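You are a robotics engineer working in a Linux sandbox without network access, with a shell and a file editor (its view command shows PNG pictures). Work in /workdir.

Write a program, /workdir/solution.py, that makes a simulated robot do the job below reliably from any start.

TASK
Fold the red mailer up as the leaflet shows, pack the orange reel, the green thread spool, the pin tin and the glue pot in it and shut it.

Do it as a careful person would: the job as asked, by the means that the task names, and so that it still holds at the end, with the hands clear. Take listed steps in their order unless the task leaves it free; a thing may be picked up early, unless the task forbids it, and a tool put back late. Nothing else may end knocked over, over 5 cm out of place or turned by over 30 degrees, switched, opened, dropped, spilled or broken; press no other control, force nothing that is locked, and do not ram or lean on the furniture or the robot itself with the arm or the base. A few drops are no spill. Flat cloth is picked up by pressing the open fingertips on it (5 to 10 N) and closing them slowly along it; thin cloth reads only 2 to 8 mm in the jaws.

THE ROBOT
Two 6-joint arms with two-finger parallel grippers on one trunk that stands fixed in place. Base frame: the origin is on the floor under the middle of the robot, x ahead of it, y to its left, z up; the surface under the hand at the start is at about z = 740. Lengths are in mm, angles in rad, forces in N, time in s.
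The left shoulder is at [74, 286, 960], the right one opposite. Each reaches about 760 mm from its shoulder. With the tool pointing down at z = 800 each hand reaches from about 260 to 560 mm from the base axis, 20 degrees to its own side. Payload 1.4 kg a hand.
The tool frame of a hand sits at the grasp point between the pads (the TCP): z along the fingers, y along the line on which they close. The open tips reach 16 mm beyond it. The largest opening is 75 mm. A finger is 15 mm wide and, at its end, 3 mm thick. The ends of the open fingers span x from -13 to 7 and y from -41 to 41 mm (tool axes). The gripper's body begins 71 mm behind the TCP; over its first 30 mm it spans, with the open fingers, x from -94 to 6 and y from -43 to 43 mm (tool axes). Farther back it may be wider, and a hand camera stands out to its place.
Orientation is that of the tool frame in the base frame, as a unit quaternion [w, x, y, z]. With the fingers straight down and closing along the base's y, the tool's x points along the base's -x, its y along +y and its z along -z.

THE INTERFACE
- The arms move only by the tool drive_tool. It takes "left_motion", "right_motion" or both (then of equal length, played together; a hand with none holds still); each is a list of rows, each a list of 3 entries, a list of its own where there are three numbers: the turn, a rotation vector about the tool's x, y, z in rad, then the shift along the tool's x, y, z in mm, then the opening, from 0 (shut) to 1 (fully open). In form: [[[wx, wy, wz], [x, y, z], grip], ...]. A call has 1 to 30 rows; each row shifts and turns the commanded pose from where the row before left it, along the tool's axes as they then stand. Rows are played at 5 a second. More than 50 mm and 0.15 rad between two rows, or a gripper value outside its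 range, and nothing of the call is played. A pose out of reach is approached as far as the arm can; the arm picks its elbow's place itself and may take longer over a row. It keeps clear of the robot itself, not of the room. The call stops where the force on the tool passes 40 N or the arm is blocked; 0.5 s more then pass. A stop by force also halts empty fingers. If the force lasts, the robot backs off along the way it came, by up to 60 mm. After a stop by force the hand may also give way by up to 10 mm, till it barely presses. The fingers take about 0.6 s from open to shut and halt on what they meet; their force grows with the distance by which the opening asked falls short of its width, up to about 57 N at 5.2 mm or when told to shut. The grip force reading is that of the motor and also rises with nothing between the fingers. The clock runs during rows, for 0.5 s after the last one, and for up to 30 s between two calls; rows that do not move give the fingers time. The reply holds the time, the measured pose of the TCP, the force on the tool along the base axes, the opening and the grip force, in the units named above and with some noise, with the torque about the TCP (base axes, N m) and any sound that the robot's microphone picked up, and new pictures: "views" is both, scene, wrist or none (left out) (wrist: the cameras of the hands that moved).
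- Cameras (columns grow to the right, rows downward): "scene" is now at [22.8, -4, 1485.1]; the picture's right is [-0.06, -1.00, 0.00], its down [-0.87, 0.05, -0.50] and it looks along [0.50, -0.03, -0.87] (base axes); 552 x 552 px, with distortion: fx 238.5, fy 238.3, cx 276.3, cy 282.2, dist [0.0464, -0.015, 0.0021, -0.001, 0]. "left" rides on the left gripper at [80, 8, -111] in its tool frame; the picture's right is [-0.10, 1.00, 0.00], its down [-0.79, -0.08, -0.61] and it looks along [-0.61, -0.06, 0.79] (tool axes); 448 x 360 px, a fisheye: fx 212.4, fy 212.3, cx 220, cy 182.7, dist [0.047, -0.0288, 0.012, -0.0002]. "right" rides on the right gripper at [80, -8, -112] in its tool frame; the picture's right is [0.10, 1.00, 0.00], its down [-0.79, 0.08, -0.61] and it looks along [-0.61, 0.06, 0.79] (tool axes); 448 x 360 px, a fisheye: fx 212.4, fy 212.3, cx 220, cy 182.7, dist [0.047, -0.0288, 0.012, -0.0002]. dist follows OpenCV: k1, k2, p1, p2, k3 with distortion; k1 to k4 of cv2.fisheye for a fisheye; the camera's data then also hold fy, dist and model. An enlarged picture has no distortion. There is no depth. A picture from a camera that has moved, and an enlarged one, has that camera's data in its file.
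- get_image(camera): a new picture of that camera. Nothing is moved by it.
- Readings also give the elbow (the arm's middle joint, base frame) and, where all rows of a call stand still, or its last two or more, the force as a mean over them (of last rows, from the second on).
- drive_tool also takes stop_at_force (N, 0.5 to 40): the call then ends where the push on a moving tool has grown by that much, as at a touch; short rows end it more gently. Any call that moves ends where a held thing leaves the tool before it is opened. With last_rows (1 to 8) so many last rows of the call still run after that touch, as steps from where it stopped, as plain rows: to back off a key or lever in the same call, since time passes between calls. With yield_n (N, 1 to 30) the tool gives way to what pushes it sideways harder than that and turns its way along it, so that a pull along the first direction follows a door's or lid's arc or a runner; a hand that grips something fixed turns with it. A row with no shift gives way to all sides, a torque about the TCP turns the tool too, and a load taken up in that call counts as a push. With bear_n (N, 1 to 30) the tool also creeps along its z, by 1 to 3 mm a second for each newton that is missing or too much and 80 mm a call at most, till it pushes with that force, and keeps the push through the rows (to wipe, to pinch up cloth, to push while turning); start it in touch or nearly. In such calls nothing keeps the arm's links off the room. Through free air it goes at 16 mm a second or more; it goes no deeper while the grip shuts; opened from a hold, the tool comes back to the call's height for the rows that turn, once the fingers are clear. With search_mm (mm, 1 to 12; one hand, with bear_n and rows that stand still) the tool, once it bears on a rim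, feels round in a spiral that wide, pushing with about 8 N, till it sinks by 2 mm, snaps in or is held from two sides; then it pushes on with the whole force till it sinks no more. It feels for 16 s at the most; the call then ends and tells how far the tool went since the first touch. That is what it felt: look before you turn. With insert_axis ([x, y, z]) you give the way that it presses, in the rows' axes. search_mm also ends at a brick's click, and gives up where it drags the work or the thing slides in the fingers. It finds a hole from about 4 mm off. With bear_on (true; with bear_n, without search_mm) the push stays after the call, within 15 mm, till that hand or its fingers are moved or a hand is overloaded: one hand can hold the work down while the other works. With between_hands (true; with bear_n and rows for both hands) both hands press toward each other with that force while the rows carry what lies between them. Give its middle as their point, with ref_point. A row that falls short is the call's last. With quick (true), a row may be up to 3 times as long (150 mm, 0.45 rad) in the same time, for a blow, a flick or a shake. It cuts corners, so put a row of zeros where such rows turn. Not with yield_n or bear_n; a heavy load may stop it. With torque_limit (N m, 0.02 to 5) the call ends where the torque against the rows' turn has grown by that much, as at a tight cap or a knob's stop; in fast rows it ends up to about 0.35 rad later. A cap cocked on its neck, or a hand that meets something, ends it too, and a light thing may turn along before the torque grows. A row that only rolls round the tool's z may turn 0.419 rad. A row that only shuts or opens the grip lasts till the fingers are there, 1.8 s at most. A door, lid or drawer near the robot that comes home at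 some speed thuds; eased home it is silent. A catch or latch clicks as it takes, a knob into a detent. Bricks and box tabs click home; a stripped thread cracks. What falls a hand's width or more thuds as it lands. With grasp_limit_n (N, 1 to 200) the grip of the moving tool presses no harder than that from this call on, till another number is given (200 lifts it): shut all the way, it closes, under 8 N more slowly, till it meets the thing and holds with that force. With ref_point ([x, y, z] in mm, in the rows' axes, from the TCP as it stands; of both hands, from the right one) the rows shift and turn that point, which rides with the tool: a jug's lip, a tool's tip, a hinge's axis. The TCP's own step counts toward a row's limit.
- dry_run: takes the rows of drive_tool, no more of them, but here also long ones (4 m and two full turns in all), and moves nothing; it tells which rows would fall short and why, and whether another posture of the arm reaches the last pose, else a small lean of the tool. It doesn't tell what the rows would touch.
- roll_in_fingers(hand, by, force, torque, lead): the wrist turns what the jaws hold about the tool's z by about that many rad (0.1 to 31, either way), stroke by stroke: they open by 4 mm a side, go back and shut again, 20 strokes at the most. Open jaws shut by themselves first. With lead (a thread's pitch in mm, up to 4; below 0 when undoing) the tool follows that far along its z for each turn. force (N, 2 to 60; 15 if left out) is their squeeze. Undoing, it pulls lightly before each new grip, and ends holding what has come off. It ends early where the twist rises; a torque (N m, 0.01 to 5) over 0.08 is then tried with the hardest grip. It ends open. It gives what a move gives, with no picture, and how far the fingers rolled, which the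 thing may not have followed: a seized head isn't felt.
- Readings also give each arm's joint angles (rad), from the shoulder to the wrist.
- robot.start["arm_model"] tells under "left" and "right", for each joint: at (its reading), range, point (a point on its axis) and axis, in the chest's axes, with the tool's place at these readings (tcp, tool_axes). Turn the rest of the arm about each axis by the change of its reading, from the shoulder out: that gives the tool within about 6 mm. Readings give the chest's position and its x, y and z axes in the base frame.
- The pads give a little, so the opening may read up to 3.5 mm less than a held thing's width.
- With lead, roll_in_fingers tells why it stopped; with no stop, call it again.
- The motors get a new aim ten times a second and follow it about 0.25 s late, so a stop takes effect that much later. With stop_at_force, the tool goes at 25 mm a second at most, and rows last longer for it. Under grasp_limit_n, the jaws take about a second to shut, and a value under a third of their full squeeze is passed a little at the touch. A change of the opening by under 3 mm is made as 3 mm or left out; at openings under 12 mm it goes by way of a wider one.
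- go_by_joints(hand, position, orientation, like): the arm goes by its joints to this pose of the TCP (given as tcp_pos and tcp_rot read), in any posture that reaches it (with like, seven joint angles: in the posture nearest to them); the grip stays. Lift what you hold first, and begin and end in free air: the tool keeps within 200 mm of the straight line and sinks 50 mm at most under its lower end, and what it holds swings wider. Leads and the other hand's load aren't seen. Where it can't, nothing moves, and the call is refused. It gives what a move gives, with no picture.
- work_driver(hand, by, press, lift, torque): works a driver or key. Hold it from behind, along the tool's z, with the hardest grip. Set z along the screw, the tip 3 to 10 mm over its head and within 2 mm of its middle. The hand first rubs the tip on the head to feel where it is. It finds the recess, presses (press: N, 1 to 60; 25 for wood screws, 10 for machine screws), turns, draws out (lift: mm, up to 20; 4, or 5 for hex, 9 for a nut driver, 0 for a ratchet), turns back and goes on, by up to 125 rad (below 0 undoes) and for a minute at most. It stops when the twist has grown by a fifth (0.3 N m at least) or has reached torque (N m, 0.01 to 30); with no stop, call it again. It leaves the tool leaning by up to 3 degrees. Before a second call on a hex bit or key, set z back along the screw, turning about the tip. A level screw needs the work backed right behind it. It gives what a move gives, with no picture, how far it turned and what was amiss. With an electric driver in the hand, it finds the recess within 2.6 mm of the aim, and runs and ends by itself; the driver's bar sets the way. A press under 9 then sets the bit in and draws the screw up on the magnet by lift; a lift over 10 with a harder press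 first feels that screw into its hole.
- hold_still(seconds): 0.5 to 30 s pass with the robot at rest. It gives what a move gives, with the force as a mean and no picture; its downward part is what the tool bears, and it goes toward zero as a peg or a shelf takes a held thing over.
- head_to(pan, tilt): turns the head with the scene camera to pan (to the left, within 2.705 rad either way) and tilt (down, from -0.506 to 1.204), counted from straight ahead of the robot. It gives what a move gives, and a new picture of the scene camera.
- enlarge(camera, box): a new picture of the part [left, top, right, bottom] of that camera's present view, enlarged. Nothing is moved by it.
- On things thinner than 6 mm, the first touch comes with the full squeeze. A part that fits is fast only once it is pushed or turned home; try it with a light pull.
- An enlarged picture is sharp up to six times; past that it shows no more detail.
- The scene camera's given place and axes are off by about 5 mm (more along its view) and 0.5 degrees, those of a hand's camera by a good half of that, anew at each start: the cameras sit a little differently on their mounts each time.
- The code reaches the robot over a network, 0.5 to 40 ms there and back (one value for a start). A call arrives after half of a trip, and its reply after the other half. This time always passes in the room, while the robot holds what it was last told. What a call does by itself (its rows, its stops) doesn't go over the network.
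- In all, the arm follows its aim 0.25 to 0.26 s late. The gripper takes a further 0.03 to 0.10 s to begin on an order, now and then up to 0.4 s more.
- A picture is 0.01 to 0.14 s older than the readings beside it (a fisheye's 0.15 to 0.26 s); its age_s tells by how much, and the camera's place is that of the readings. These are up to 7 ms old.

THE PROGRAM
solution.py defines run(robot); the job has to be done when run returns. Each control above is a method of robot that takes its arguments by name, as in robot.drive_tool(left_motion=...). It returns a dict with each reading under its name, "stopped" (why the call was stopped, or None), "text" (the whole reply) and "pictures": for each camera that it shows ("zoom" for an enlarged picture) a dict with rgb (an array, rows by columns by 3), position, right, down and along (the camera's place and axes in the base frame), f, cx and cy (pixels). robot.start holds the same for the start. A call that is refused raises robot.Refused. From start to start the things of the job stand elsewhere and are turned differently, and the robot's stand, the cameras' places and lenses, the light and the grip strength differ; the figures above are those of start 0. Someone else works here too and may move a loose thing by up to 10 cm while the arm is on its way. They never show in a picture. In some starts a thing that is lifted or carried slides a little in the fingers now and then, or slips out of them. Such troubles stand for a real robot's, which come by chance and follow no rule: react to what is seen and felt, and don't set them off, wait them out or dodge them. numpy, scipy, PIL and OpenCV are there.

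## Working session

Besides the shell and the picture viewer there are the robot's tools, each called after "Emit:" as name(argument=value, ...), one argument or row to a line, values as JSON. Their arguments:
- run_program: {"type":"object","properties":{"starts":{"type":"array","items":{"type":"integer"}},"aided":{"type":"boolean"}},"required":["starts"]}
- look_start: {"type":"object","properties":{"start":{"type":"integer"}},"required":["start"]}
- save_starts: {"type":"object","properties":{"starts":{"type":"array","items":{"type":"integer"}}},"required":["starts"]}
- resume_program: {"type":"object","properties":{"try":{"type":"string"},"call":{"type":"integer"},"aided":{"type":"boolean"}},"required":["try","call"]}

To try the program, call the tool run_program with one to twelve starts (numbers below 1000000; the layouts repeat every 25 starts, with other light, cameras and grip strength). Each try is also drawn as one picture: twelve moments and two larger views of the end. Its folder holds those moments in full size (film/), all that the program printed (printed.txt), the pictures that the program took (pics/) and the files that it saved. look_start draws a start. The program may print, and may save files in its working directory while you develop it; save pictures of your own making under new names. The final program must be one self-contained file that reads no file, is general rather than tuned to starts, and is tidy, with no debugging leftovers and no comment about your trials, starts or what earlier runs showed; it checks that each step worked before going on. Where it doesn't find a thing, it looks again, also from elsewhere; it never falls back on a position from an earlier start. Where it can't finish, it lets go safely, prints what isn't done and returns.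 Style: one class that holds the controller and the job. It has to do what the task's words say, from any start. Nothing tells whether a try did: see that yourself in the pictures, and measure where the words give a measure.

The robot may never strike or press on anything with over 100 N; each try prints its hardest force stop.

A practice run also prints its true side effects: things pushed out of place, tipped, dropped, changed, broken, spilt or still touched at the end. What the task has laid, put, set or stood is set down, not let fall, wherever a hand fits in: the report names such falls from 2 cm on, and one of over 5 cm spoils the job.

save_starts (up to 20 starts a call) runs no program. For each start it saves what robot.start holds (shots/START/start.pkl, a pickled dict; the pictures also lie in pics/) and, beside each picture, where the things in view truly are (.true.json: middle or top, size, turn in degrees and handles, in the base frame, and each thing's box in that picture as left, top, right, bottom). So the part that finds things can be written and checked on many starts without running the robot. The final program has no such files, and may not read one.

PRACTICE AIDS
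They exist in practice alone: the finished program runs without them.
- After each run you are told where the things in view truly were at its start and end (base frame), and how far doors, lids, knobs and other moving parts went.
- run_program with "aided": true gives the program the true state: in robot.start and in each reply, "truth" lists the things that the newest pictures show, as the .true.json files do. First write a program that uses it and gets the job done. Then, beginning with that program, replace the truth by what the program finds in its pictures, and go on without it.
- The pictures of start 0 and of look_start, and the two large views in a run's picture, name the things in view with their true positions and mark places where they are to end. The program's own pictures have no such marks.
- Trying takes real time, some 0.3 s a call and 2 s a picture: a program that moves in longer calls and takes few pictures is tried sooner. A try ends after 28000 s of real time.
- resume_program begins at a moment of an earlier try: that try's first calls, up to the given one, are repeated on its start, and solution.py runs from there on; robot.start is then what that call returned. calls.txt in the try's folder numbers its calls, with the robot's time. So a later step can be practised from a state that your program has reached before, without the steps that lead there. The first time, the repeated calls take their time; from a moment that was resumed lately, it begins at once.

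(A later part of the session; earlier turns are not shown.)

```bash
cd /workdir; ls; wc -l src/*; cat mk.sh; cat V.sh
```

```text
L.sh
M.py
S.sh
V.sh
cagesim.py
dev
dry.py
earlog.py
ears.py
ed.py
ex
frw.py
geo.py
lib.py
mk.sh
mont.py
off.py
pics
pry.py
roll.py
runs
shots
sides.py
solution.py
src
start0
t.py
t10.py
t11.py
t2.py
t3.py
t4.py
t5.py
t6.py
t7.py
t8.py
t9.py
    40 src/00_head.py
    62 src/05_box.py
   146 src/10_geom.py
   201 src/20_vis.py
    53 src/25_find.py
   204 src/30_ctrl.py
   204 src/40_see.py
   133 src/50_blank.py
   375 src/60_fold.py
   251 src/70_items.py
    91 src/80_shut.py
    54 src/99_run.py
  1814 total
#!/bin/bash
# ./mk.sh [checkpoint.pkl|-] [extra python line] [experiment.py]: builds solution.py from src/
cd /workdir
cat src/*.py $3 > solution.py
echo "$2" >> solution.py
if [ -n "$1" ] && [ "$1" != - ]; then python3 -c "
import base64,zlib,pickle,sys
b=open('$1','rb').read(); open('solution.py','a').write('\nSTATE=%r\n'%base64.b64encode(zlib.compress(b))); print('resume at call',pickle.loads(b)['calls'])"; fi
python3 -c "import ast;ast.parse(open('/workdir/solution.py').read())"
python3 -m pyflakes solution.py 2>/dev/null | head
#!/bin/bash
# ./V.sh run_start from to [width]
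awk -v a=$2 -v b=$3 '{n=substr($1,2)+0; if(n>=a&&n<=b)print}' /workdir/runs/$1/log.txt | sed 's/  */ /g; s/\[ /[/g; s/\.0\([],}) ]\)/\1/g; s/\. / /g; s/\.\]/]/g; s/np.float64//g; s/array//g; s/ true//; s/ dq.*//' | cut -c1-${4:-220}
```

```bash
cd /workdir; cat src/70_items*
```

```text
    # ---------------------------------------------------------------- finding, picking up and setting aside the items

    def map_table(self):
        """Note where the table has room to set a thing down, and where its near edge is."""
        view = self.overview()
        grid = table_grid((480, 0), (400, 750), 5)
        top = laid_on(grid, view, view.table | silhouette(view, self.pose, self.folds))
        top = cv2.morphologyEx(top, cv2.MORPH_CLOSE, cv2.getStructuringElement(cv2.MORPH_ELLIPSE, (19, 19)))
        self.room = grid[5 * cv2.distanceTransform(top, cv2.DIST_L2, 5) > 50]
        self.table_edge = np.median(self.room[:, 0][np.unique(self.room[:, 1], return_index=True)[1]]) - 50
        self.log('table edge', self.table_edge, 'y', self.room[:, 1].min(), self.room[:, 1].max())  #DBG

    def spot(self, item, view, middle, half, least=0.5):
        """Note an item's place if the view shows it in this area."""
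        score, place, yaw = spot_item(view, item, middle, half, max(half) / 200 + 0.4)
        t = self.truth.get(item.name)  #DBG
        self.log('spot', item.name, round(score, 2), place if t is None or place is None else (place[:2], 'err', (place - t['centre'])[:2], (yaw - t['yaw'] + 90) % 180 - 90 if item.size[0] > item.size[1] else ''))  #DBG
        if score > least:
            item.place, item.yaw = place, yaw
            item.hand = item.hand or ('left' if place[1] > self.pose[1] else 'right')
        return score > least

    def search_table(self, item, least):
        """Look for an item from the head: where it last was, then all over the table."""
        side = SIDE[item.hand] if item.hand else 1
        areas = [((500, y * side), (320, 240)) for y in (330, -330, 0, 620, -620)]
        return any(self.spot(item, self.close_up(table_grid(middle, half, 20).reshape(-1, 3), 5), middle, half, least)
                   for middle, half in ([] if item.place is None else [(item.place[:2], (130, 130))]) + areas)

    def find_item(self, item):
        """Find an item; if it does not show, look again with the hands elsewhere, and be less strict."""
        if self.search_table(item, 0.5):
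            return
        self.swing(**{hand: self.altered(self.parked(hand), (-190, 60 * SIDE[hand], 40)) for hand in HANDS})
        found = self.search_table(item, 0.5) or self.search_table(item, 0.3)
        self.stand_back()
        if not found:
            raise Setback(f'the {item.name} is not to be seen')

    @staticmethod
    def at_item(place, grip, opening=OPEN, up=0.0):
        """The waypoint of a grip on an item that stands at this place."""
        return stop(spin(grip.heading) @ [grip.past, 0, 0] + [*place[:2], TABLE + 8 + up],
                    pointing(grip.heading, grip.tilt), opening)

    def ease_of(self, item, place, grip):
        """How well a grip at a place suits the arm and keeps clear of the other things; below 0 it won't do."""
        goal = self.at_item(place, grip)
        margin = min(self.posture(item.hand, pose)[1] for pose in (goal, self.drawn_back(goal, 60)))
        parts = goal.point + np.array([[0, 42, -5], [0, -42, -5], [86, 0, -135]]) @ goal.tool.T
        things = [(other.place, other.size[0] / 2, other.size[2]) for other in self.items
                  if other is not item and other.place is not None]
        things.append((self.at([0, 0, 0]), 105, 0.7 * self.folds['front']))
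        gaps = [np.hypot(np.maximum(np.linalg.norm((parts - centre)[:, :2], axis=1) - radius, 0),
                         np.maximum(parts[:, 2] - TABLE - height, 0)) - [6, 6, 24] for centre, radius, height in things]
        return min(100 * margin - 4, np.min(gaps[:-1] if self.folds['front'] < 45 else gaps, initial=25))

    def grips_on(self, item, packing):
        """The grips on an item that will do, best first. To be packed it needs a given one."""
        oblong = item.size[0] > item.size[1]
        turns = range(90, 450, 180 if packing else 90) if oblong else range(0, 360, 15)
        outward = np.degrees(np.arctan2(item.place[1] - 300 * SIDE[item.hand], item.place[0] - 60))
        grips = [SimpleNamespace(heading=wrap(item.yaw + turned), turned=turned, tilt=tilt,
                                 past=item.past if packing else 4, width=item.size[turned % 180 != 90])
                 for turned in turns for tilt in ([item.tilt] if packing else (5, 15, 24, 30, 35, 40, 44))]
        for grip in grips:
            grip.ease = self.ease_of(item, item.place, grip)
        return sorted((grip for grip in grips if grip.ease > 0),
                      key=lambda grip: abs(grip.tilt - 28) / 4 + abs(wrap(grip.heading - outward)) / 12 - grip.ease)

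    def draw_in(self, item):
        """Hook shut fingertips over the far edge of an item that is out of reach of a grip, and drag it nearer."""
        hand, side = item.hand, SIDE[item.hand]
        heading = np.degrees(np.arctan2(item.place[1] - 300 * side, item.place[0] - 60))
        outward, round_one = spin(heading)[:, 0], item.size[0] == item.size[1]
        half = 0.5 / np.abs(spin(heading if round_one else item.yaw).T @ outward / item.size).max()
        hook = stop(item.place + (half + 8) * outward + [0, 0, item.size[2] / 2],
                    pointing(heading + 15 * side, 63, -90 * side), 0, (0, 0, -3))
        self.swing(rest=0, **{hand: self.drawn_back(self.altered(hook, (0, 0, 20)), 70)})
        self.follow(hand, [self.altered(hook, (0, 0, up)) for up in (25, 12, 6)])
        self.move(3, **{hand: hook})
        self.move(4, **{hand: [self.altered(hook, -by * outward, push=hook.push - 2 * outward) for by in (12, 110)]})
        self.where(hand, 'drag')  #DBG
        self.move(5, rest=0, **{hand: self.altered(hook, [0, 0, 25] - 107 * outward)})

    def pick(self, item, grip):
        """Close in on an item, check from the hand that it is still there, and take it."""
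        hand = item.hand
        self.swing(rest=0, **{hand: self.drawn_back(self.at_item(item.place, grip, up=50), 60)})
        self.move(rest=2, **{hand: self.drawn_back(self.at_item(item.place, grip), 35)})
        score, place, _ = spot_item(self.hand_view(hand), item, item.place[:2], (70, 70), 1)
        self.log('hand sees', round(score, 2), place is not None and spin(grip.heading).T @ (place - item.place))  #DBG
        if score < 0.4 or np.abs(spin(grip.heading).T @ (place - item.place) / [20, 11, 1]).max() > 1:
            raise Setback(f'the {item.name} is no longer where it was')
        self.follow(hand, [self.at_item(item.place, grip, up=up) for up in (26, 10, 0)], 8)
        self.where(hand, 'pick')  #DBG
        self.grip(hand, 0)
        self.log('width', self.arms[hand].width, self.reply[hand + '_gripper_force'])  #DBG
        if abs(self.arms[hand].width - grip.width + 1) > 7:
            raise Setback(f'the grip missed the {item.name}')
        self.load = SimpleNamespace(item=item, hand=hand, grip=grip, place=item.place)
        self.move(10, rest=0, **{hand: self.at_item(item.place, grip, 0, 36)})

    def let_go(self, hand, by=8):
        """Open the jaws round what they have set down, once it is sure that they still hold it."""
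        item, self.load = self.load.item, None
        self.where(hand, 'set ' + str(self.truth.get(item.name, {}).get('centre')))  #DBG
        if self.arms[hand].width < min(item.size) - 6:
            raise Setback(f'the {item.name} has slipped out of the fingers')
        self.grip(hand, min(self.arms[hand].width + by + 2, OPEN))

    def put_down(self, place, grip):
        """Set the held item down on the table."""
        item, hand = self.load.item, self.load.hand
        self.move(25, rest=0, **{hand: self.at_item(place, grip, 0, 36)})
        self.move(6, **{hand: self.at_item(place, grip, 0)})
        item.place = np.r_[place[:2], TABLE + item.size[2] / 2]
        self.let_go(hand, 30)

    def put_back(self):
        """Take the held item back to where it was picked up, unless it is lost."""
        hand = self.load.hand
        if self.arms[hand].width < min(self.load.item.size) - 6:
            self.load = None
            return
        if abs(self.fingertip(hand)[1] - self.pose[1]) < 150 and self.folds['front'] > 45:
            lifted = self.altered(self.arms[hand].goal, (-20, 0, TABLE + 95 - self.fingertip(hand)[2]), opening=0)
            self.move(12, rest=0, **{hand: [lifted, self.aside(hand, lifted)]})
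        self.put_down(self.load.place, self.load.grip)

    def parking(self, item, grip, edge):
        """A free place beyond the lane's edge for an item, and how to hold it there to leave it ready for packing."""
        spots = self.room[(SIDE[item.hand] * (self.room[:, 1] - edge) > 0) & (self.room[:, 0] > 380)]
        for other in self.items:
            if other is not item:
                spots = spots[np.linalg.norm((spots - other.place)[:, :2], axis=1) > 105]
        oblong = item.size[0] > item.size[1]

        def merit(down):
            askew = abs(wrap(2 * (down.heading - grip.turned + 90))) / 8 if oblong else abs(down.heading) / 40
            return min(self.ease_of(item, place, down), 12) - askew

        for place in sorted(spots, key=lambda spot: np.hypot(spot[0] - 410, 2 * (spot[1] - edge)))[:1200:20]:
            down = max((SimpleNamespace(**{**vars(grip), 'heading': heading}) for heading in range(-120, 121, 10)),
                       key=merit)
            if self.ease_of(item, place, down) > 4:
                return place, down
        raise Setback(f'there is no room for the {item.name}')

    def set_aside(self, item, lane):
        """Get an item out of the lane (least and most y) in which the mailer is folded, ready to be packed."""
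        hand, side = item.hand, SIDE[item.hand]
        edge = lane[side > 0] + side * item.size[0] / 2
        for _ in range(5):
            self.find_item(item)
            if side * (item.place[1] - edge) > -12 and any(grip.ease > 8 for grip in self.grips_on(item, True)):
                return
            grips = self.grips_on(item, False)
            if grips:
                place, down = self.parking(item, grips[0], edge)
                self.log('aside', item.name, vars(grips[0]), place, down.heading)  #DBG
                self.pick(item, grips[0])
                self.put_down(place, down)
            else:
                self.draw_in(item)
            self.rise(hand, by=60)
            self.stand_back(hand)
        raise Setback(f'the {item.name} cannot be set aside')

    def clear_lane(self):
        """Move the items out of the way of the blank on its way to where it is creased, and of the hands that fold it."""
        self.map_table()
        swept = np.vstack([face for pose in slide_way(self.pose, LID_RIGHT) for face in corners(pose, FLAT)])
        lane = min(-380, swept[:, 1].min() - 30), max(330, swept[:, 1].max() + 30)
        self.log('lane', lane)  #DBG
        for item in self.items:
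            self.find_item(item)
        for item in sorted(self.items, key=lambda item: -abs(item.place[1])):
            self.set_aside(item, lane)

    # ---------------------------------------------------------------- packing

    def in_box(self, item, out, ahead, up=0.0, opening=0.0):
        return self.beside(item.hand, out, CARD + 8 + up, item.tilt, opening, ahead=ahead, roll=0, veer=90)

    def gate(self, item, out, opening=0.0):
        """Waypoints from beside the box to over its front wall, in front of the wings."""
        return [self.in_box(item, 190, -40, 36, opening), self.in_box(item, 160, -40, 78, opening),
                self.in_box(item, out, -40, 78, opening)]

    def lower_in(self, item, out, ahead, up=0.0, opening=0.0):
        """Waypoints from over the front wall down into the box."""
        return [self.in_box(item, out, max(ahead - 34, item.past + item.size[1] / 2 - 47), 66, opening),
                self.in_box(item, out, ahead, up, opening)]

    def leave_box(self, item, out, ahead):
        hand, opening = item.hand, self.arms[item.hand].goal.opening
        self.move(12, rest=0, **{hand: self.lower_in(item, out, ahead, 0, opening)[0]})
        self.move(rest=0, **{hand: self.gate(item, out, opening)[:0:-1]})
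        self.stand_back(hand)

    def inside(self, item):
        """Where an item is (out, ahead) from the box's middle."""
        ahead, left, _ = spin((self.pose[2] + 45) % 90 - 45).T @ (item.place - self.at([0, 0, 0]))
        return SIDE[item.hand] * left, ahead

    def set_in(self, item):
        """Take an item from the table and set it down in the box."""
        hand, (out, ahead) = item.hand, np.add(item.entry, [0, item.past])
        grip = self.grips_on(item, True)[0]
        self.log('pack', item.name, vars(grip))  #DBG
        self.pick(item, grip)
        self.move(25, **{hand: self.gate(item, out)[0]})
        self.make_sure()
        self.move(20, rest=0, **{hand: self.gate(item, out)[1:]})
        self.move(8, rest=0, **{hand: self.lower_in(item, out, ahead, 5)})
        self.where(hand, 'entry' + self.told())  #DBG
        out, ahead = np.add(item.spot, [0, item.past])
        self.move(5, **{hand: [self.in_box(item, out, ahead, 5), self.in_box(item, out, ahead, -1)]})
        self.peek()  #DBG
        item.place = self.in_box(item, *item.spot).point
        self.let_go(hand)
        self.leave_box(item, out, ahead)

    def shove(self, item):
        """Push an item sideways over the box's floor to where it is stowed."""
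        hand, (out, ahead) = item.hand, self.inside(item)
        way, ahead = np.sign(item.stowed - out), np.clip(ahead, -16, 24) + 5
        reach = item.size[0] / 2 + 0.2 * item.size[2]
        start, end = out - way * (reach + 9), item.stowed - way * reach
        self.swing(rest=0, **{hand: self.gate(item, start)[1]})
        self.move(rest=0, **{hand: self.gate(item, start)[2]})
        self.move(10, rest=0, **{hand: self.lower_in(item, start, ahead)})
        self.follow(hand, [self.in_box(item, out, ahead) for out in np.linspace(start, end, 3)], 4)
        self.where(hand, 'shoved' + self.told()); self.peek()  #DBG
        self.move(6, rest=0, **{hand: self.in_box(item, end - 6 * way, ahead)})
        self.leave_box(item, end - 6 * way, ahead)

    def pack(self, item):
        """Get an item to its place in the box."""
        for _ in range(5):
            self.carry()
            if not self.spot(item, self.view, self.pose[:2], (60, 95), 0.2):
                self.set_aside(item, (-200, 200))
                self.set_in(item)
            elif abs(self.inside(item)[0] - item.stowed) > 7:
                self.shove(item)
            else:
                return
        raise Setback(f'the {item.name} does not come to its place in the box')
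```

```bash
cd /workdir; cat src/00* src/05* src/10* src/30*
```

```text
"""Fold the red mailer, pack the four things in it and shut it.

Lengths are in mm, forces in N and angles in degrees, but for joint angles (rad).
The box frame lies on the table under the middle of the mailer's floor: y points to the lid, z up.
"""
import re
from functools import partial
from itertools import takewhile
from types import SimpleNamespace

import cv2
import numpy as np
from scipy.optimize import least_squares
from scipy.spatial.transform import Rotation
import pickle, json  #DBG
np.set_printoptions(precision=1, suppress=True, linewidth=200)  #DBG

TABLE = 740.0
HANDS = ('left', 'right')
SIDE = {'left': 1, 'right': -1}
OTHER = {'left': 'right', 'right': 'left'}
TIP = 16.0
OPEN = 75.0

# The arm: joint ranges, and how its soft joints differ from their commands and their readings.
JOINT_MIN = np.array([-2.583, -1.536, 0.035, -1.536, 0.035, -2.059])
JOINT_MAX = np.array([3.019, 2.059, 3.054, 1.536, 3.107, 2.059])
STIFFNESS = np.array([80.0, 80.0, 80.0, 10.0, 10.0, 10.0])
FRICTION = np.array([4.5, 5.0, 16.0, 21.0, 17.5, 13.5]) / 1000
LOAD_FRICTION = np.array([0.0, 2.3, 0.0, 0.0, 0.0, 0.0]) / 1000
DROOP = np.array([0.0, 3.0, 4.0, -1.0, 0.0, 0.0]) / 1000
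BACKLASH = np.radians([0.16, 0.1, 0.05, 0.2, 0.2, 0.23])
FLEX = np.radians([0.0, 0.04, 0.07, 0.05, 0.0, 0.0])
# How far off each calibrated figure may be: joint zeros, the arm's seat (shift, turn), the camera's mount (shift, turn).
ARM_SPREAD = np.r_[np.radians([0.6, 0.8, 0.6, 3, 2.5, 2.5]), [3] * 3, [0.006] * 3, [4] * 3, [0.005] * 3]
NEUTRAL = np.array([0.0, 0.6, 1.5, 1.04, 1.57, 0.0])
CAMERA = np.array([80.0, 0.0, -111.0])
TRUNK_CORNER = np.array([185.0, 0.0, 875.0])
APEX = np.array([5.0, 39.4, TIP])

CARD = 3.0


def mirrored(half):
    return half + [(-x, y) for x, y in half[::-1] if x]


def blank_panels():
    """The panels of the flat blank, each with its parent, the foot of its hinge and its outline."""
    flap = [(76.5, 225.2), (76.5, 260), (74.1, 269), (67.5, 275.6), (58.5, 278)]
    panels = {'floor': (None, None, mirrored([(93.3, -56.5), (93.3, 56.5)])),
              'front': ('floor', (0, -56.5), mirrored([(0, -104), (7.8, -107), (11, -115), (90, -115), (90, -56.5)])),
              'back': ('floor', (0, 56.5), mirrored([(90, 56.5), (90, 115.8)])),
              'lid': ('back', (0, 115.8), mirrored([(82, 115.8), (82, 225.2)])),
              'flap': ('lid', (0, 225.2), mirrored(flap))}
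    ear = [(90, 59), (140, 59), (142.5, 62.5), (142.5, 97), (118, 111.5), (90, 113)]
    wing = [(82, 116), (100, 124), (116, 140), (126, 156), (132, 167), (132, 201), (82, 219)]
    for side in (1, -1):
        for name, parent, hinge, outline in (
                ('front ear', 'front', 89.9, [(x, -y) for x, y in ear[::-1]]),
                ('back ear', 'back', 89.9, ear),
                ('wing', 'lid', 82, wing),
                ('outer', 'floor', 93.3, [(93.3, -57.7), (152.2, -57.7), (152.2, 57.7), (93.3, 57.7)]),
                ('top', ('outer', side), 152.2, [(152.2, -54), (159, -54), (159, 54), (152.2, 54)]),
                ('inner', ('top', side), 159, [(159, -53.7), (217, -51), (217, 51), (159, 53.7)])):
            panels[name, side] = parent, (side * hinge, 0), [(side * x, y) for x, y in outline[::side]]
    return {name: (parent, hinge, np.array(outline, float)) for name, (parent, hinge, outline) in panels.items()}


PANELS = blank_panels()
FLAT = {name: 0.0 for name in PANELS if name != 'floor'}
EARS = [(ear, side) for ear in ('front ear', 'back ear') for side in (1, -1)]
MIDDLE = np.array([0.0, 57.0, 0.0])
WALL_HINGE = 56.5, 2

# Notches in the flat blank's outline: where a fingertip sits, and from where it gets there. Two that face each other
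# make a cage, in which the blank has to follow the fingertips.
EAR_ROOT, THUMB_CUT = [(-148, -63, 0), (-157, -72, 0)], [(0, -109, 0), (0, -124, 0)]
WING_ROOT, FLAP_ROOT = [(103, 119, 0), (121, 125, 0)], [(83, 227, 0), (91, 236, 0)]
CAGES = [np.array(pair[::order]) * [side, 1, 1] for side in (1, -1) for order in (1, -1) for pair in (
    (EAR_ROOT, np.negative(EAR_ROOT)), (EAR_ROOT, WING_ROOT), (EAR_ROOT, FLAP_ROOT), (THUMB_CUT, WING_ROOT),
    (np.multiply(WING_ROOT, [-1, 1, 1]), WING_ROOT))]

# The poses (x, y, yaw) in which the mailer is worked on.
LID_RIGHT, LID_AWAY = np.array([400.0, 30.0, 180.0]), np.array([410.0, 0.0, -90.0])

# Places (x, y toward the hand's side, height) and leans (heading toward that side, tilt) to calibrate from.
VIEWPOINTS = [(360, 200, 150, 0, 0), (400, 240, 90, -90, 18), (330, 150, 100, -40, 30), (440, 130, 90, 0, 22),
              (300, 70, 110, -90, 5), (390, 110, 80, -90, 38), (290, 240, 90, 20, 12), (380, 60, 130, -50, 15)]


# What is to be packed, in this order. Each has a size, and a least and a most warmth, yellowness and lightness.
# The hand holds it with this tilt and its tips that far past the middle, lowers it into the box at entry (out, ahead)
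# and sets it down at spot; then it is shoved sideways till it is stowed that far out.
ITEMS = [dict(name='pin tin', size=(56, 38, 17), least=(-1, -1.5, -1.5), most=(-0.12, -0.33, 1),
              tilt=33, past=17, entry=(8, -24), spot=(16, -24), stowed=43),
         dict(name='orange reel', size=(54, 54, 16), least=(0.13, 0.08, -1.2), most=(0.8, 1.5, 1),
              tilt=44, past=5, entry=(16, 20), spot=(-14, 26), stowed=-44),
         dict(name='glue pot', size=(44, 44, 26), least=(-0.2, -0.32, -0.7), most=(0.06, -0.075, 2),
              tilt=44, past=5, entry=(-20, 22), spot=(-20, 29), stowed=-48),
         dict(name='green thread spool', size=(34, 34, 26), least=(-1.5, -0.12, -1.6), most=(-0.2, 0.6, 1),
              tilt=33, past=4, entry=(21, -14), spot=(21, -14), stowed=21)]

def turn(vector):
    """Rotation matrix of a rotation vector (rad)."""
    return cv2.Rodrigues(np.asarray(vector, float))[0]


def spin(degrees):
    return turn([0, 0, np.radians(degrees)])


def between(first, second):
    """Rotation vector that takes one frame to another, in the first one's axes."""
    return Rotation.from_matrix(first.T @ second).as_rotvec()


def wrap(degrees):
    return (degrees + 180) % 360 - 180


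def pointing(heading, tilt, roll=0.0):
    """Tool frame whose fingers point down, lean by tilt toward heading and are rolled about themselves."""
    return spin(heading) @ turn([0, -np.radians(tilt), 0]) @ np.diag([-1.0, 1.0, -1.0]) @ spin(roll)


def chain(hand, q):
    """TCP, tool frame, and a point and the axis of each joint."""
    side = SIDE[hand]
    frame = turn([0, 0, -side * q[0]])
    across = frame[:, 1]
    points = [np.array([60.0, 300.0 * side, 960.0])]
    points.append(points[0] + 20 * frame[:, 0])
    for pitch, link in ((q[1], [0, 0, 264]), (q[2] - np.pi / 2, [245, 0, 60]), (q[3], [74, 0, 0])):
        frame = frame @ turn([0, pitch, 0])
        points.append(points[-1] + frame @ link)
    points.append(points[-1])
    swing = side * frame[:, 2]
    frame = frame @ turn([0, 0, side * (q[4] - np.pi / 2)]) @ turn([-side * q[5], 0, 0])
    tool = np.column_stack([-frame[:, 2], frame[:, 1], frame[:, 0]])
    axes = np.array([[0, 0, -side], across, across, across, swing, -side * tool[:, 2]])
    return points[-1] + tool @ [44, 0, 166.3], tool, np.array(points), axes


def joints_for(hand, tcp, tool):
    """Joint angles for a tool pose, and by how much (rad) they keep within their ranges."""
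    side = SIDE[hand]
    wrist = tcp - tool @ [44, 0, 166.3] - [60, 300 * side, 960]
    azimuth = np.arctan2(wrist[1], wrist[0])
    local = turn([0, 0, -azimuth]) @ tool
    pitch = np.arctan2(-local[2, 2], local[0, 2])
    swing = np.arcsin(np.clip(local[1, 2], -1, 1))
    across = (turn([0, pitch, 0]) @ turn([0, 0, swing])).T @ local[:, 1]
    out = np.hypot(wrist[0], wrist[1]) - 20 - 74 * np.cos(pitch)
    up = wrist[2] + 74 * np.sin(pitch)
    upper, fore, span = 264.0, np.hypot(245, 60), np.hypot(out, up)
    cosine = (span ** 2 - upper ** 2 - fore ** 2) / (2 * upper * fore)
    bend = np.arccos(np.clip(cosine, -1, 1))
    shoulder = np.arctan2(out, up) - np.arctan2(fore * np.sin(bend), upper + fore * np.cos(bend))
    elbow = bend + np.arctan2(60, 245)
    q = np.array([-side * azimuth, shoulder, elbow, pitch - shoulder - elbow + np.pi / 2,
                  np.pi / 2 + side * swing, -side * np.arctan2(across[2], across[1])])
    off_trunk = (tcp + tool @ CAMERA - TRUNK_CORNER)[[0, 2]].max()
    margin = min((q - JOINT_MIN).min(), (JOINT_MAX - q).min(), 2 * (0.95 - cosine), off_trunk / 200)
    return np.clip(q, JOINT_MIN + 0.01, JOINT_MAX - 0.01), margin


def torques(hand, q, push=np.zeros(3)):
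    """Joint torques (N m) of the arm's own weight, and of a push of the fingertips."""
    tcp, tool, points, axes = chain(hand, q)
    masses = (((points[1] + points[2]) / 2, 1.4, 2), ((points[2] + points[3]) / 2, 1.0, 3),
              (points[4], 0.85, 4), (tcp + tool @ [-44, 0, -90], 0.7, 6))
    weight = np.zeros(6)
    for centre, mass, carriers in masses:
        weight[:carriers] += (np.cross(centre - points, [0, 0, -9.81 * mass]) * axes).sum(1)[:carriers]
    return weight / 1000, (np.cross(tcp + TIP * tool[:, 2] - points, push) * axes).sum(1) / 1000


def arm_model(hand, figures):
    """How an arm truly differs from its readings. The readings are about right at the neutral posture."""
    seat, shoulder = turn(figures[9:12]), np.array([60.0, 300.0 * SIDE[hand], 960.0])
    neutral = seat @ (chain(hand, NEUTRAL + figures[:6] + FLEX * torques(hand, NEUTRAL)[0])[0] - shoulder)
    return SimpleNamespace(zero=figures[:6], seat=seat, mount_shift=figures[12:15], mount_turn=turn(figures[15:]),
                           shift=chain(hand, NEUTRAL)[0] + figures[6:9] - neutral - seat @ shoulder)


def true_pose(hand, model, q, way, weight):
    """TCP and tool frame for read joint angles, after the joints last moved the given way."""
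    tcp, tool = chain(hand, q + model.zero + FLEX * weight - BACKLASH * way)[:2]
    return model.seat @ tcp + model.shift, model.seat @ tool


def on_hand(view, pose, model):
    """A hand camera's view, with the camera where it truly sits in the tool frame."""
    tcp, tool = pose
    return placed(view, tool.T @ (view.place - tcp) + model.mount_shift, model.mount_turn @ tool.T @ view.axes)


def stop(point, tool, opening=OPEN, push=(0, 0, 0), finger=0):
    """A waypoint: the place of the tips' middle (finger 0) or of the inner edge of one tip (+1, -1)."""
    return SimpleNamespace(point=np.asarray(point, float), tool=tool, opening=float(opening),
                           push=np.asarray(push, float), finger=finger)


def tcp_of(goal):
    return goal.point - goal.tool @ [0, goal.finger * goal.opening / 2, TIP]


def blend(first, second, share):
    start = tcp_of(first) + first.tool @ [0, second.finger * first.opening / 2, TIP]
    return stop(start + share * (second.point - start), first.tool @ turn(share * between(first.tool, second.tool)),
                first.opening + share * (second.opening - first.opening),
                first.push + share * (second.push - first.push), second.finger)


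def panel_frames(pose, folds):
    """For each panel, the turn and shift that take it from the flat blank to its place in the base frame."""
    frames = {'floor': (spin(pose[2]), np.array([pose[0], pose[1], TABLE]))}
    for name, (parent, hinge, _) in PANELS.items():
        if parent:
            fold = turn(np.radians(folds[name]) * np.sign([hinge[1], -hinge[0], 0]))
            axes, origin = frames[parent]
            pivot = np.array([*hinge, CARD / 2])
            frames[name] = axes @ fold, origin + axes @ (pivot - fold @ pivot)
    return frames


def side_folds(hand, *angles):
    """The folds of the outer wall, the top and the inner wall on a hand's side of the box."""
    return {(name, -SIDE[hand]): angle for name, angle in zip(('outer', 'top', 'inner'), angles)}


def on_table(pose, points):
    """Points of the box frame in the base frame, for a pose (x, y, yaw) of the mailer."""
    return np.asarray(points) @ spin(pose[2]).T + [pose[0], pose[1], TABLE]


def off_by(pose, target, tolerance):
    """Whether a pose differs from a target by more than the tolerance in x, y or yaw."""
    return np.abs(np.r_[target[:2] - pose[:2], wrap(target[2] - pose[2])] / tolerance).max() > 1


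def slide_way(pose, target):
    """Poses, in small steps, that take the flat blank to a target, turning it about its middle."""
    first, last, turned = on_table(pose, MIDDLE), on_table(target, MIDDLE), wrap(target[2] - pose[2])
    shares = np.linspace(0, 1, 2 + int(max(np.linalg.norm(last - first) / 25, abs(turned) / 8)))
    return [np.r_[(first + share * (last - first) - spin(yaw) @ MIDDLE)[:2], yaw]
            for share, yaw in zip(shares, pose[2] + shares * turned)]

class Setback(Exception):
    """A step did not go as planned."""


class MailerPacker:
    """Controller for the two soft arms, and the job itself."""

    def __init__(self, robot):
        self.robot = robot
        self.calls = 0  #DBG
        self.truth = {}  #DBG
        self.logfile = open('log.txt', 'w')  #DBG
        self.arms = {hand: SimpleNamespace(model=arm_model(hand, np.zeros(18)), way=np.zeros(6), adrift=True)
                     for hand in HANDS}
        self.heard = ''
        self.load = None
        self.read(robot.start)
        for hand, arm in self.arms.items():
            arm.command = arm.read
            self.take_over(hand)
        self.pose = np.zeros(3)
        self.folds = dict(FLAT)
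        self.head_error = np.zeros(6)
        self.head = None
        self.items = [SimpleNamespace(**item, place=None, yaw=0.0, hand=None) for item in ITEMS]

    # ---------------------------------------------------------------- talking to the robot

    def log(self, *words):  #DBG
        print(f'#{self.calls}', *words, file=self.logfile, flush=True)  #DBG

    def read(self, reply):
        self.reply = reply
        for hand, arm in self.arms.items():
            if hand + '_tcp_pos' in reply:
                w, x, y, z = reply[hand + '_tcp_rot']
                arm.read = np.array(reply[hand + '_tcp_pos']), Rotation.from_quat([x, y, z, w]).as_matrix()
                arm.q = np.delete(reply[hand + '_joint angles'], 2)
                arm.force = np.array(reply[hand + '_contact_force'])
                arm.width = reply[hand + '_opening']
        for t in reply.get('truth') or []: self.truth[t['name']] = t  #DBG
        extra = [l for l in reply['text'].split('\n') if l.strip() and not l.startswith(('left_', 'right_', 'chest', 'head pan', 'clock', 'left joints allow', 'right joints allow', 'stops so far'))]  #DBG
        if self.calls and (extra or reply.get('stopped')) and 'left_tcp_pos' in reply and 'cx and cy' not in reply['text']: self.log('!!', ' | '.join(extra)[:170])  #DBG
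        return reply

    def call(self, name, **arguments):
        self.calls += 1  #DBG
        try:
            return self.read(getattr(self.robot, name)(**arguments))
        except self.robot.Refused as refusal:
            for hand in HANDS:
                self.cast_off(hand)
            raise Setback(str(refusal)) from refusal

    def true_pose(self, hand):
        arm = self.arms[hand]
        return true_pose(hand, arm.model, arm.q, arm.way, torques(hand, arm.q)[0])

    def fingertip(self, hand, finger=0):
        tcp, tool = self.true_pose(hand)
        return tcp + tool @ [0, finger * self.arms[hand].width / 2, TIP]

    def take_over(self, hand):
        """Plan on from where the arm is read to be."""
        arm = self.arms[hand]
        arm.goal = stop(self.fingertip(hand), self.true_pose(hand)[1], min(arm.width, OPEN) * (arm.width > 3))
        arm.turning_point = self.posture(hand, arm.goal)[0]

    def cast_off(self, hand):
        """Note that the robot no longer has the command that was reckoned for this hand."""
        self.arms[hand].command, self.arms[hand].adrift = self.arms[hand].read, True
        self.take_over(hand)

    # ---------------------------------------------------------------- moving

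    def posture(self, hand, goal):
        """True joint angles at a goal, and by how much they keep within their ranges."""
        model = self.arms[hand].model
        return joints_for(hand, model.seat.T @ (tcp_of(goal) - model.shift), model.seat.T @ goal.tool)

    def command_for(self, hand, goal):
        """The pose to command so that the tool truly gets to the goal and pushes as the goal asks."""
        arm = self.arms[hand]
        q, margin = self.posture(hand, goal)
        self.worst = min(getattr(self, 'worst', 1), margin)  #DBG
        moved = np.abs(q - arm.turning_point) > 0.002
        arm.way = np.where(moved, np.sign(q - arm.turning_point), arm.way)
        arm.turning_point = np.where(moved, q, arm.turning_point)
        weight, load = torques(hand, q, goal.push)
        tcp, tool = chain(hand, q + load / STIFFNESS)[:2]
        load /= max(1, np.linalg.norm(tcp - tcp_of(goal)) / 115, np.linalg.norm(between(tool, goal.tool)) / 0.4)
        lag = (BACKLASH + FRICTION + LOAD_FRICTION * np.abs(weight - load)) * arm.way
        q = q - arm.model.zero - DROOP + lag + load / STIFFNESS - FLEX * (weight - load)
        arm.asked = np.clip(q, JOINT_MIN + 0.01, JOINT_MAX - 0.01)
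        return chain(hand, arm.asked)[:2]

    def rows_for(self, paths):
        """Rows that take each hand through its goals, and for each row the number of its goal."""
        rows, numbers = {hand: [] for hand in paths}, []
        for number, goals in enumerate(zip(*paths.values())):
            aims = {hand: self.command_for(hand, goal) for hand, goal in zip(paths, goals)}
            parts = 1 + int(max(max(np.linalg.norm(aim[0] - self.arms[hand].command[0]) / 49,
                                    np.linalg.norm(between(self.arms[hand].command[1], aim[1])) / 0.148)
                                for hand, aim in aims.items()))
            numbers += [number] * parts
            for hand, goal in zip(paths, goals):
                arm = self.arms[hand]
                (place, tool), aim = arm.command, aims[hand]
                twist, shift = between(tool, aim[1]) / parts, (aim[0] - place) / parts
                for _ in range(parts):
                    rows[hand].append([twist.round(9).tolist(), (tool.T @ shift).round(7).tolist(), goal.opening / OPEN])
                    tool = tool @ turn(twist)
                arm.command, arm.goal = aim, goal
        return rows, numbers

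    def play(self, paths, rest=1, **options):
        """Send each hand through its goals, one row a goal. Card that slips from between the fingers is no mishap."""
        self.worst = 1  #DBG
        rows, numbers = self.rows_for(paths)
        if self.worst < 0: self.log('!! margin', list(paths), round(self.worst, 2))  #DBG
        for hand_rows in rows.values():
            hand_rows += [[[0.0] * 3, [0.0] * 3, hand_rows[-1][2]]] * rest
        for first in range(0, len(hand_rows), 30):
            reply = self.call('drive_tool', **{hand + '_motion': rows[hand][first:first + 30] for hand in rows},
                              **options)
            self.heard += reply['text']
            shortfall = max(map(float, re.findall(r'short by ([\d.]+) mm', reply['text'])), default=-1)
            if reply['stopped'] or shortfall > 8:
                break
            for hand in paths:
                self.arms[hand].adrift |= shortfall >= 0
        else:
            return
        idle = {hand: arm.goal for hand, arm in self.arms.items()}
        for hand in HANDS if reply['stopped'] else paths:
            self.cast_off(hand)
        if self.load or 'left the tool' not in (reply['stopped'] or ''):
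            raise Setback(reply['stopped'] or 'a hand fell short of its way')
        row = first + int(re.search(r'stopped in row (\d+)', reply['text']).group(1))
        number = numbers[min(row, len(numbers) - 1)]
        self.move(4, rest=0, **{**idle, **{hand: path[number] for hand, path in paths.items()}})
        self.play({hand: path[number:] for hand, path in paths.items()}, rest, **options)

    def move(self, step=20.0, rest=1, **ways):
        """Move hands in straight lines through waypoints, in step with each other; step is in mm a row."""
        ways = {hand: [self.arms[hand].goal] + (way if isinstance(way, list) else [way])
                for hand, way in ways.items()}
        paths = {hand: [] for hand in ways}
        for index in range(1, max(map(len, ways.values()))):
            legs = {hand: (way[min(index - 1, len(way) - 1)], way[min(index, len(way) - 1)])
                    for hand, way in ways.items()}
            length = max(max(np.linalg.norm(blend(first, second, 0).point - second.point),
                             120 * np.linalg.norm(between(first.tool, second.tool)),
                             2.5 * np.linalg.norm(second.push - first.push),
                             0.5 * abs(second.opening - first.opening)) for first, second in legs.values())
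            count = max(1, int(np.ceil(length / step)))
            for hand, leg in legs.items():
                paths[hand] += [blend(*leg, (row + 1) / count) for row in range(count)]
        self.play(paths, rest)

    def swing(self, rest=1, **goals):
        """Move hands to goals along straight lines in joint space; for free air."""
        ends = {hand: [self.posture(hand, goal)[0] for goal in (self.arms[hand].goal, goals[hand])] for hand in goals}
        count = 1 + int(max(np.abs((last - first) * [13, 13, 13, 9, 9, 8]).max() for first, last in ends.values()))
        paths = {hand: [] for hand in goals}
        for hand, (first, last) in ends.items():
            model = self.arms[hand].model
            for row in range(1, count):
                tcp, tool = chain(hand, first + (last - first) * row / count)[:2]
                paths[hand].append(stop(model.seat @ (tcp + TIP * tool[:, 2]) + model.shift, model.seat @ tool,
                                        goals[hand].opening))
            paths[hand].append(goals[hand])
        self.play(paths, rest)
        for hand, goal in goals.items():
            if rest and np.linalg.norm(self.fingertip(hand, goal.finger) - goal.point) > 9: self.where(hand, '!! astray')  #DBG
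            if self.arms[hand].adrift or rest and np.linalg.norm(self.fingertip(hand, goal.finger) - goal.point) > 9:
                self.anchor(hand, goal)

    def follow(self, hand, goals, step=5.0, lead=np.zeros(3)):
        """Move a hand through goals against a resistance, aiming further each time by what it fell short."""
        for goal in goals:
            self.move(step, **{hand: self.altered(goal, lead, push=goal.push)})
            short = goal.point - self.fingertip(hand, goal.finger)
            if getattr(self, 'verbose', 0): self.log('  follow', spin(self.pose[2]).T @ -short, 'lead', spin(self.pose[2]).T @ lead, self.told())  #DBG
            lead = lead + 0.5 * short
            lead /= max(1, np.linalg.norm(lead) / 40)
        return lead

    def grip(self, hand, opening, limit=200):
        """Open or close the jaws while the arm stands still; they squeeze no harder than the limit from now on."""
        goal = self.arms[hand].goal
        self.play({hand: [stop(tcp_of(goal) + TIP * goal.tool[:, 2], goal.tool, opening, goal.push)]},
                  grasp_limit_n=limit)

    def anchor(self, hand, goal):
        """Tie the reckoned command to the robot's own again, at a goal in free air."""
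        arm = self.arms[hand]
        arm.command, arm.goal, arm.adrift = self.command_for(hand, goal), goal, False
        x, y, z, w = Rotation.from_matrix(arm.command[1]).as_quat().tolist()
        self.call('go_by_joints', hand=hand, position=arm.command[0].tolist(), orientation=[w, x, y, z])

    def parked(self, hand):
        return stop([290, 520 * SIDE[hand], TABLE + 190], pointing(45 * SIDE[hand], 0))
```

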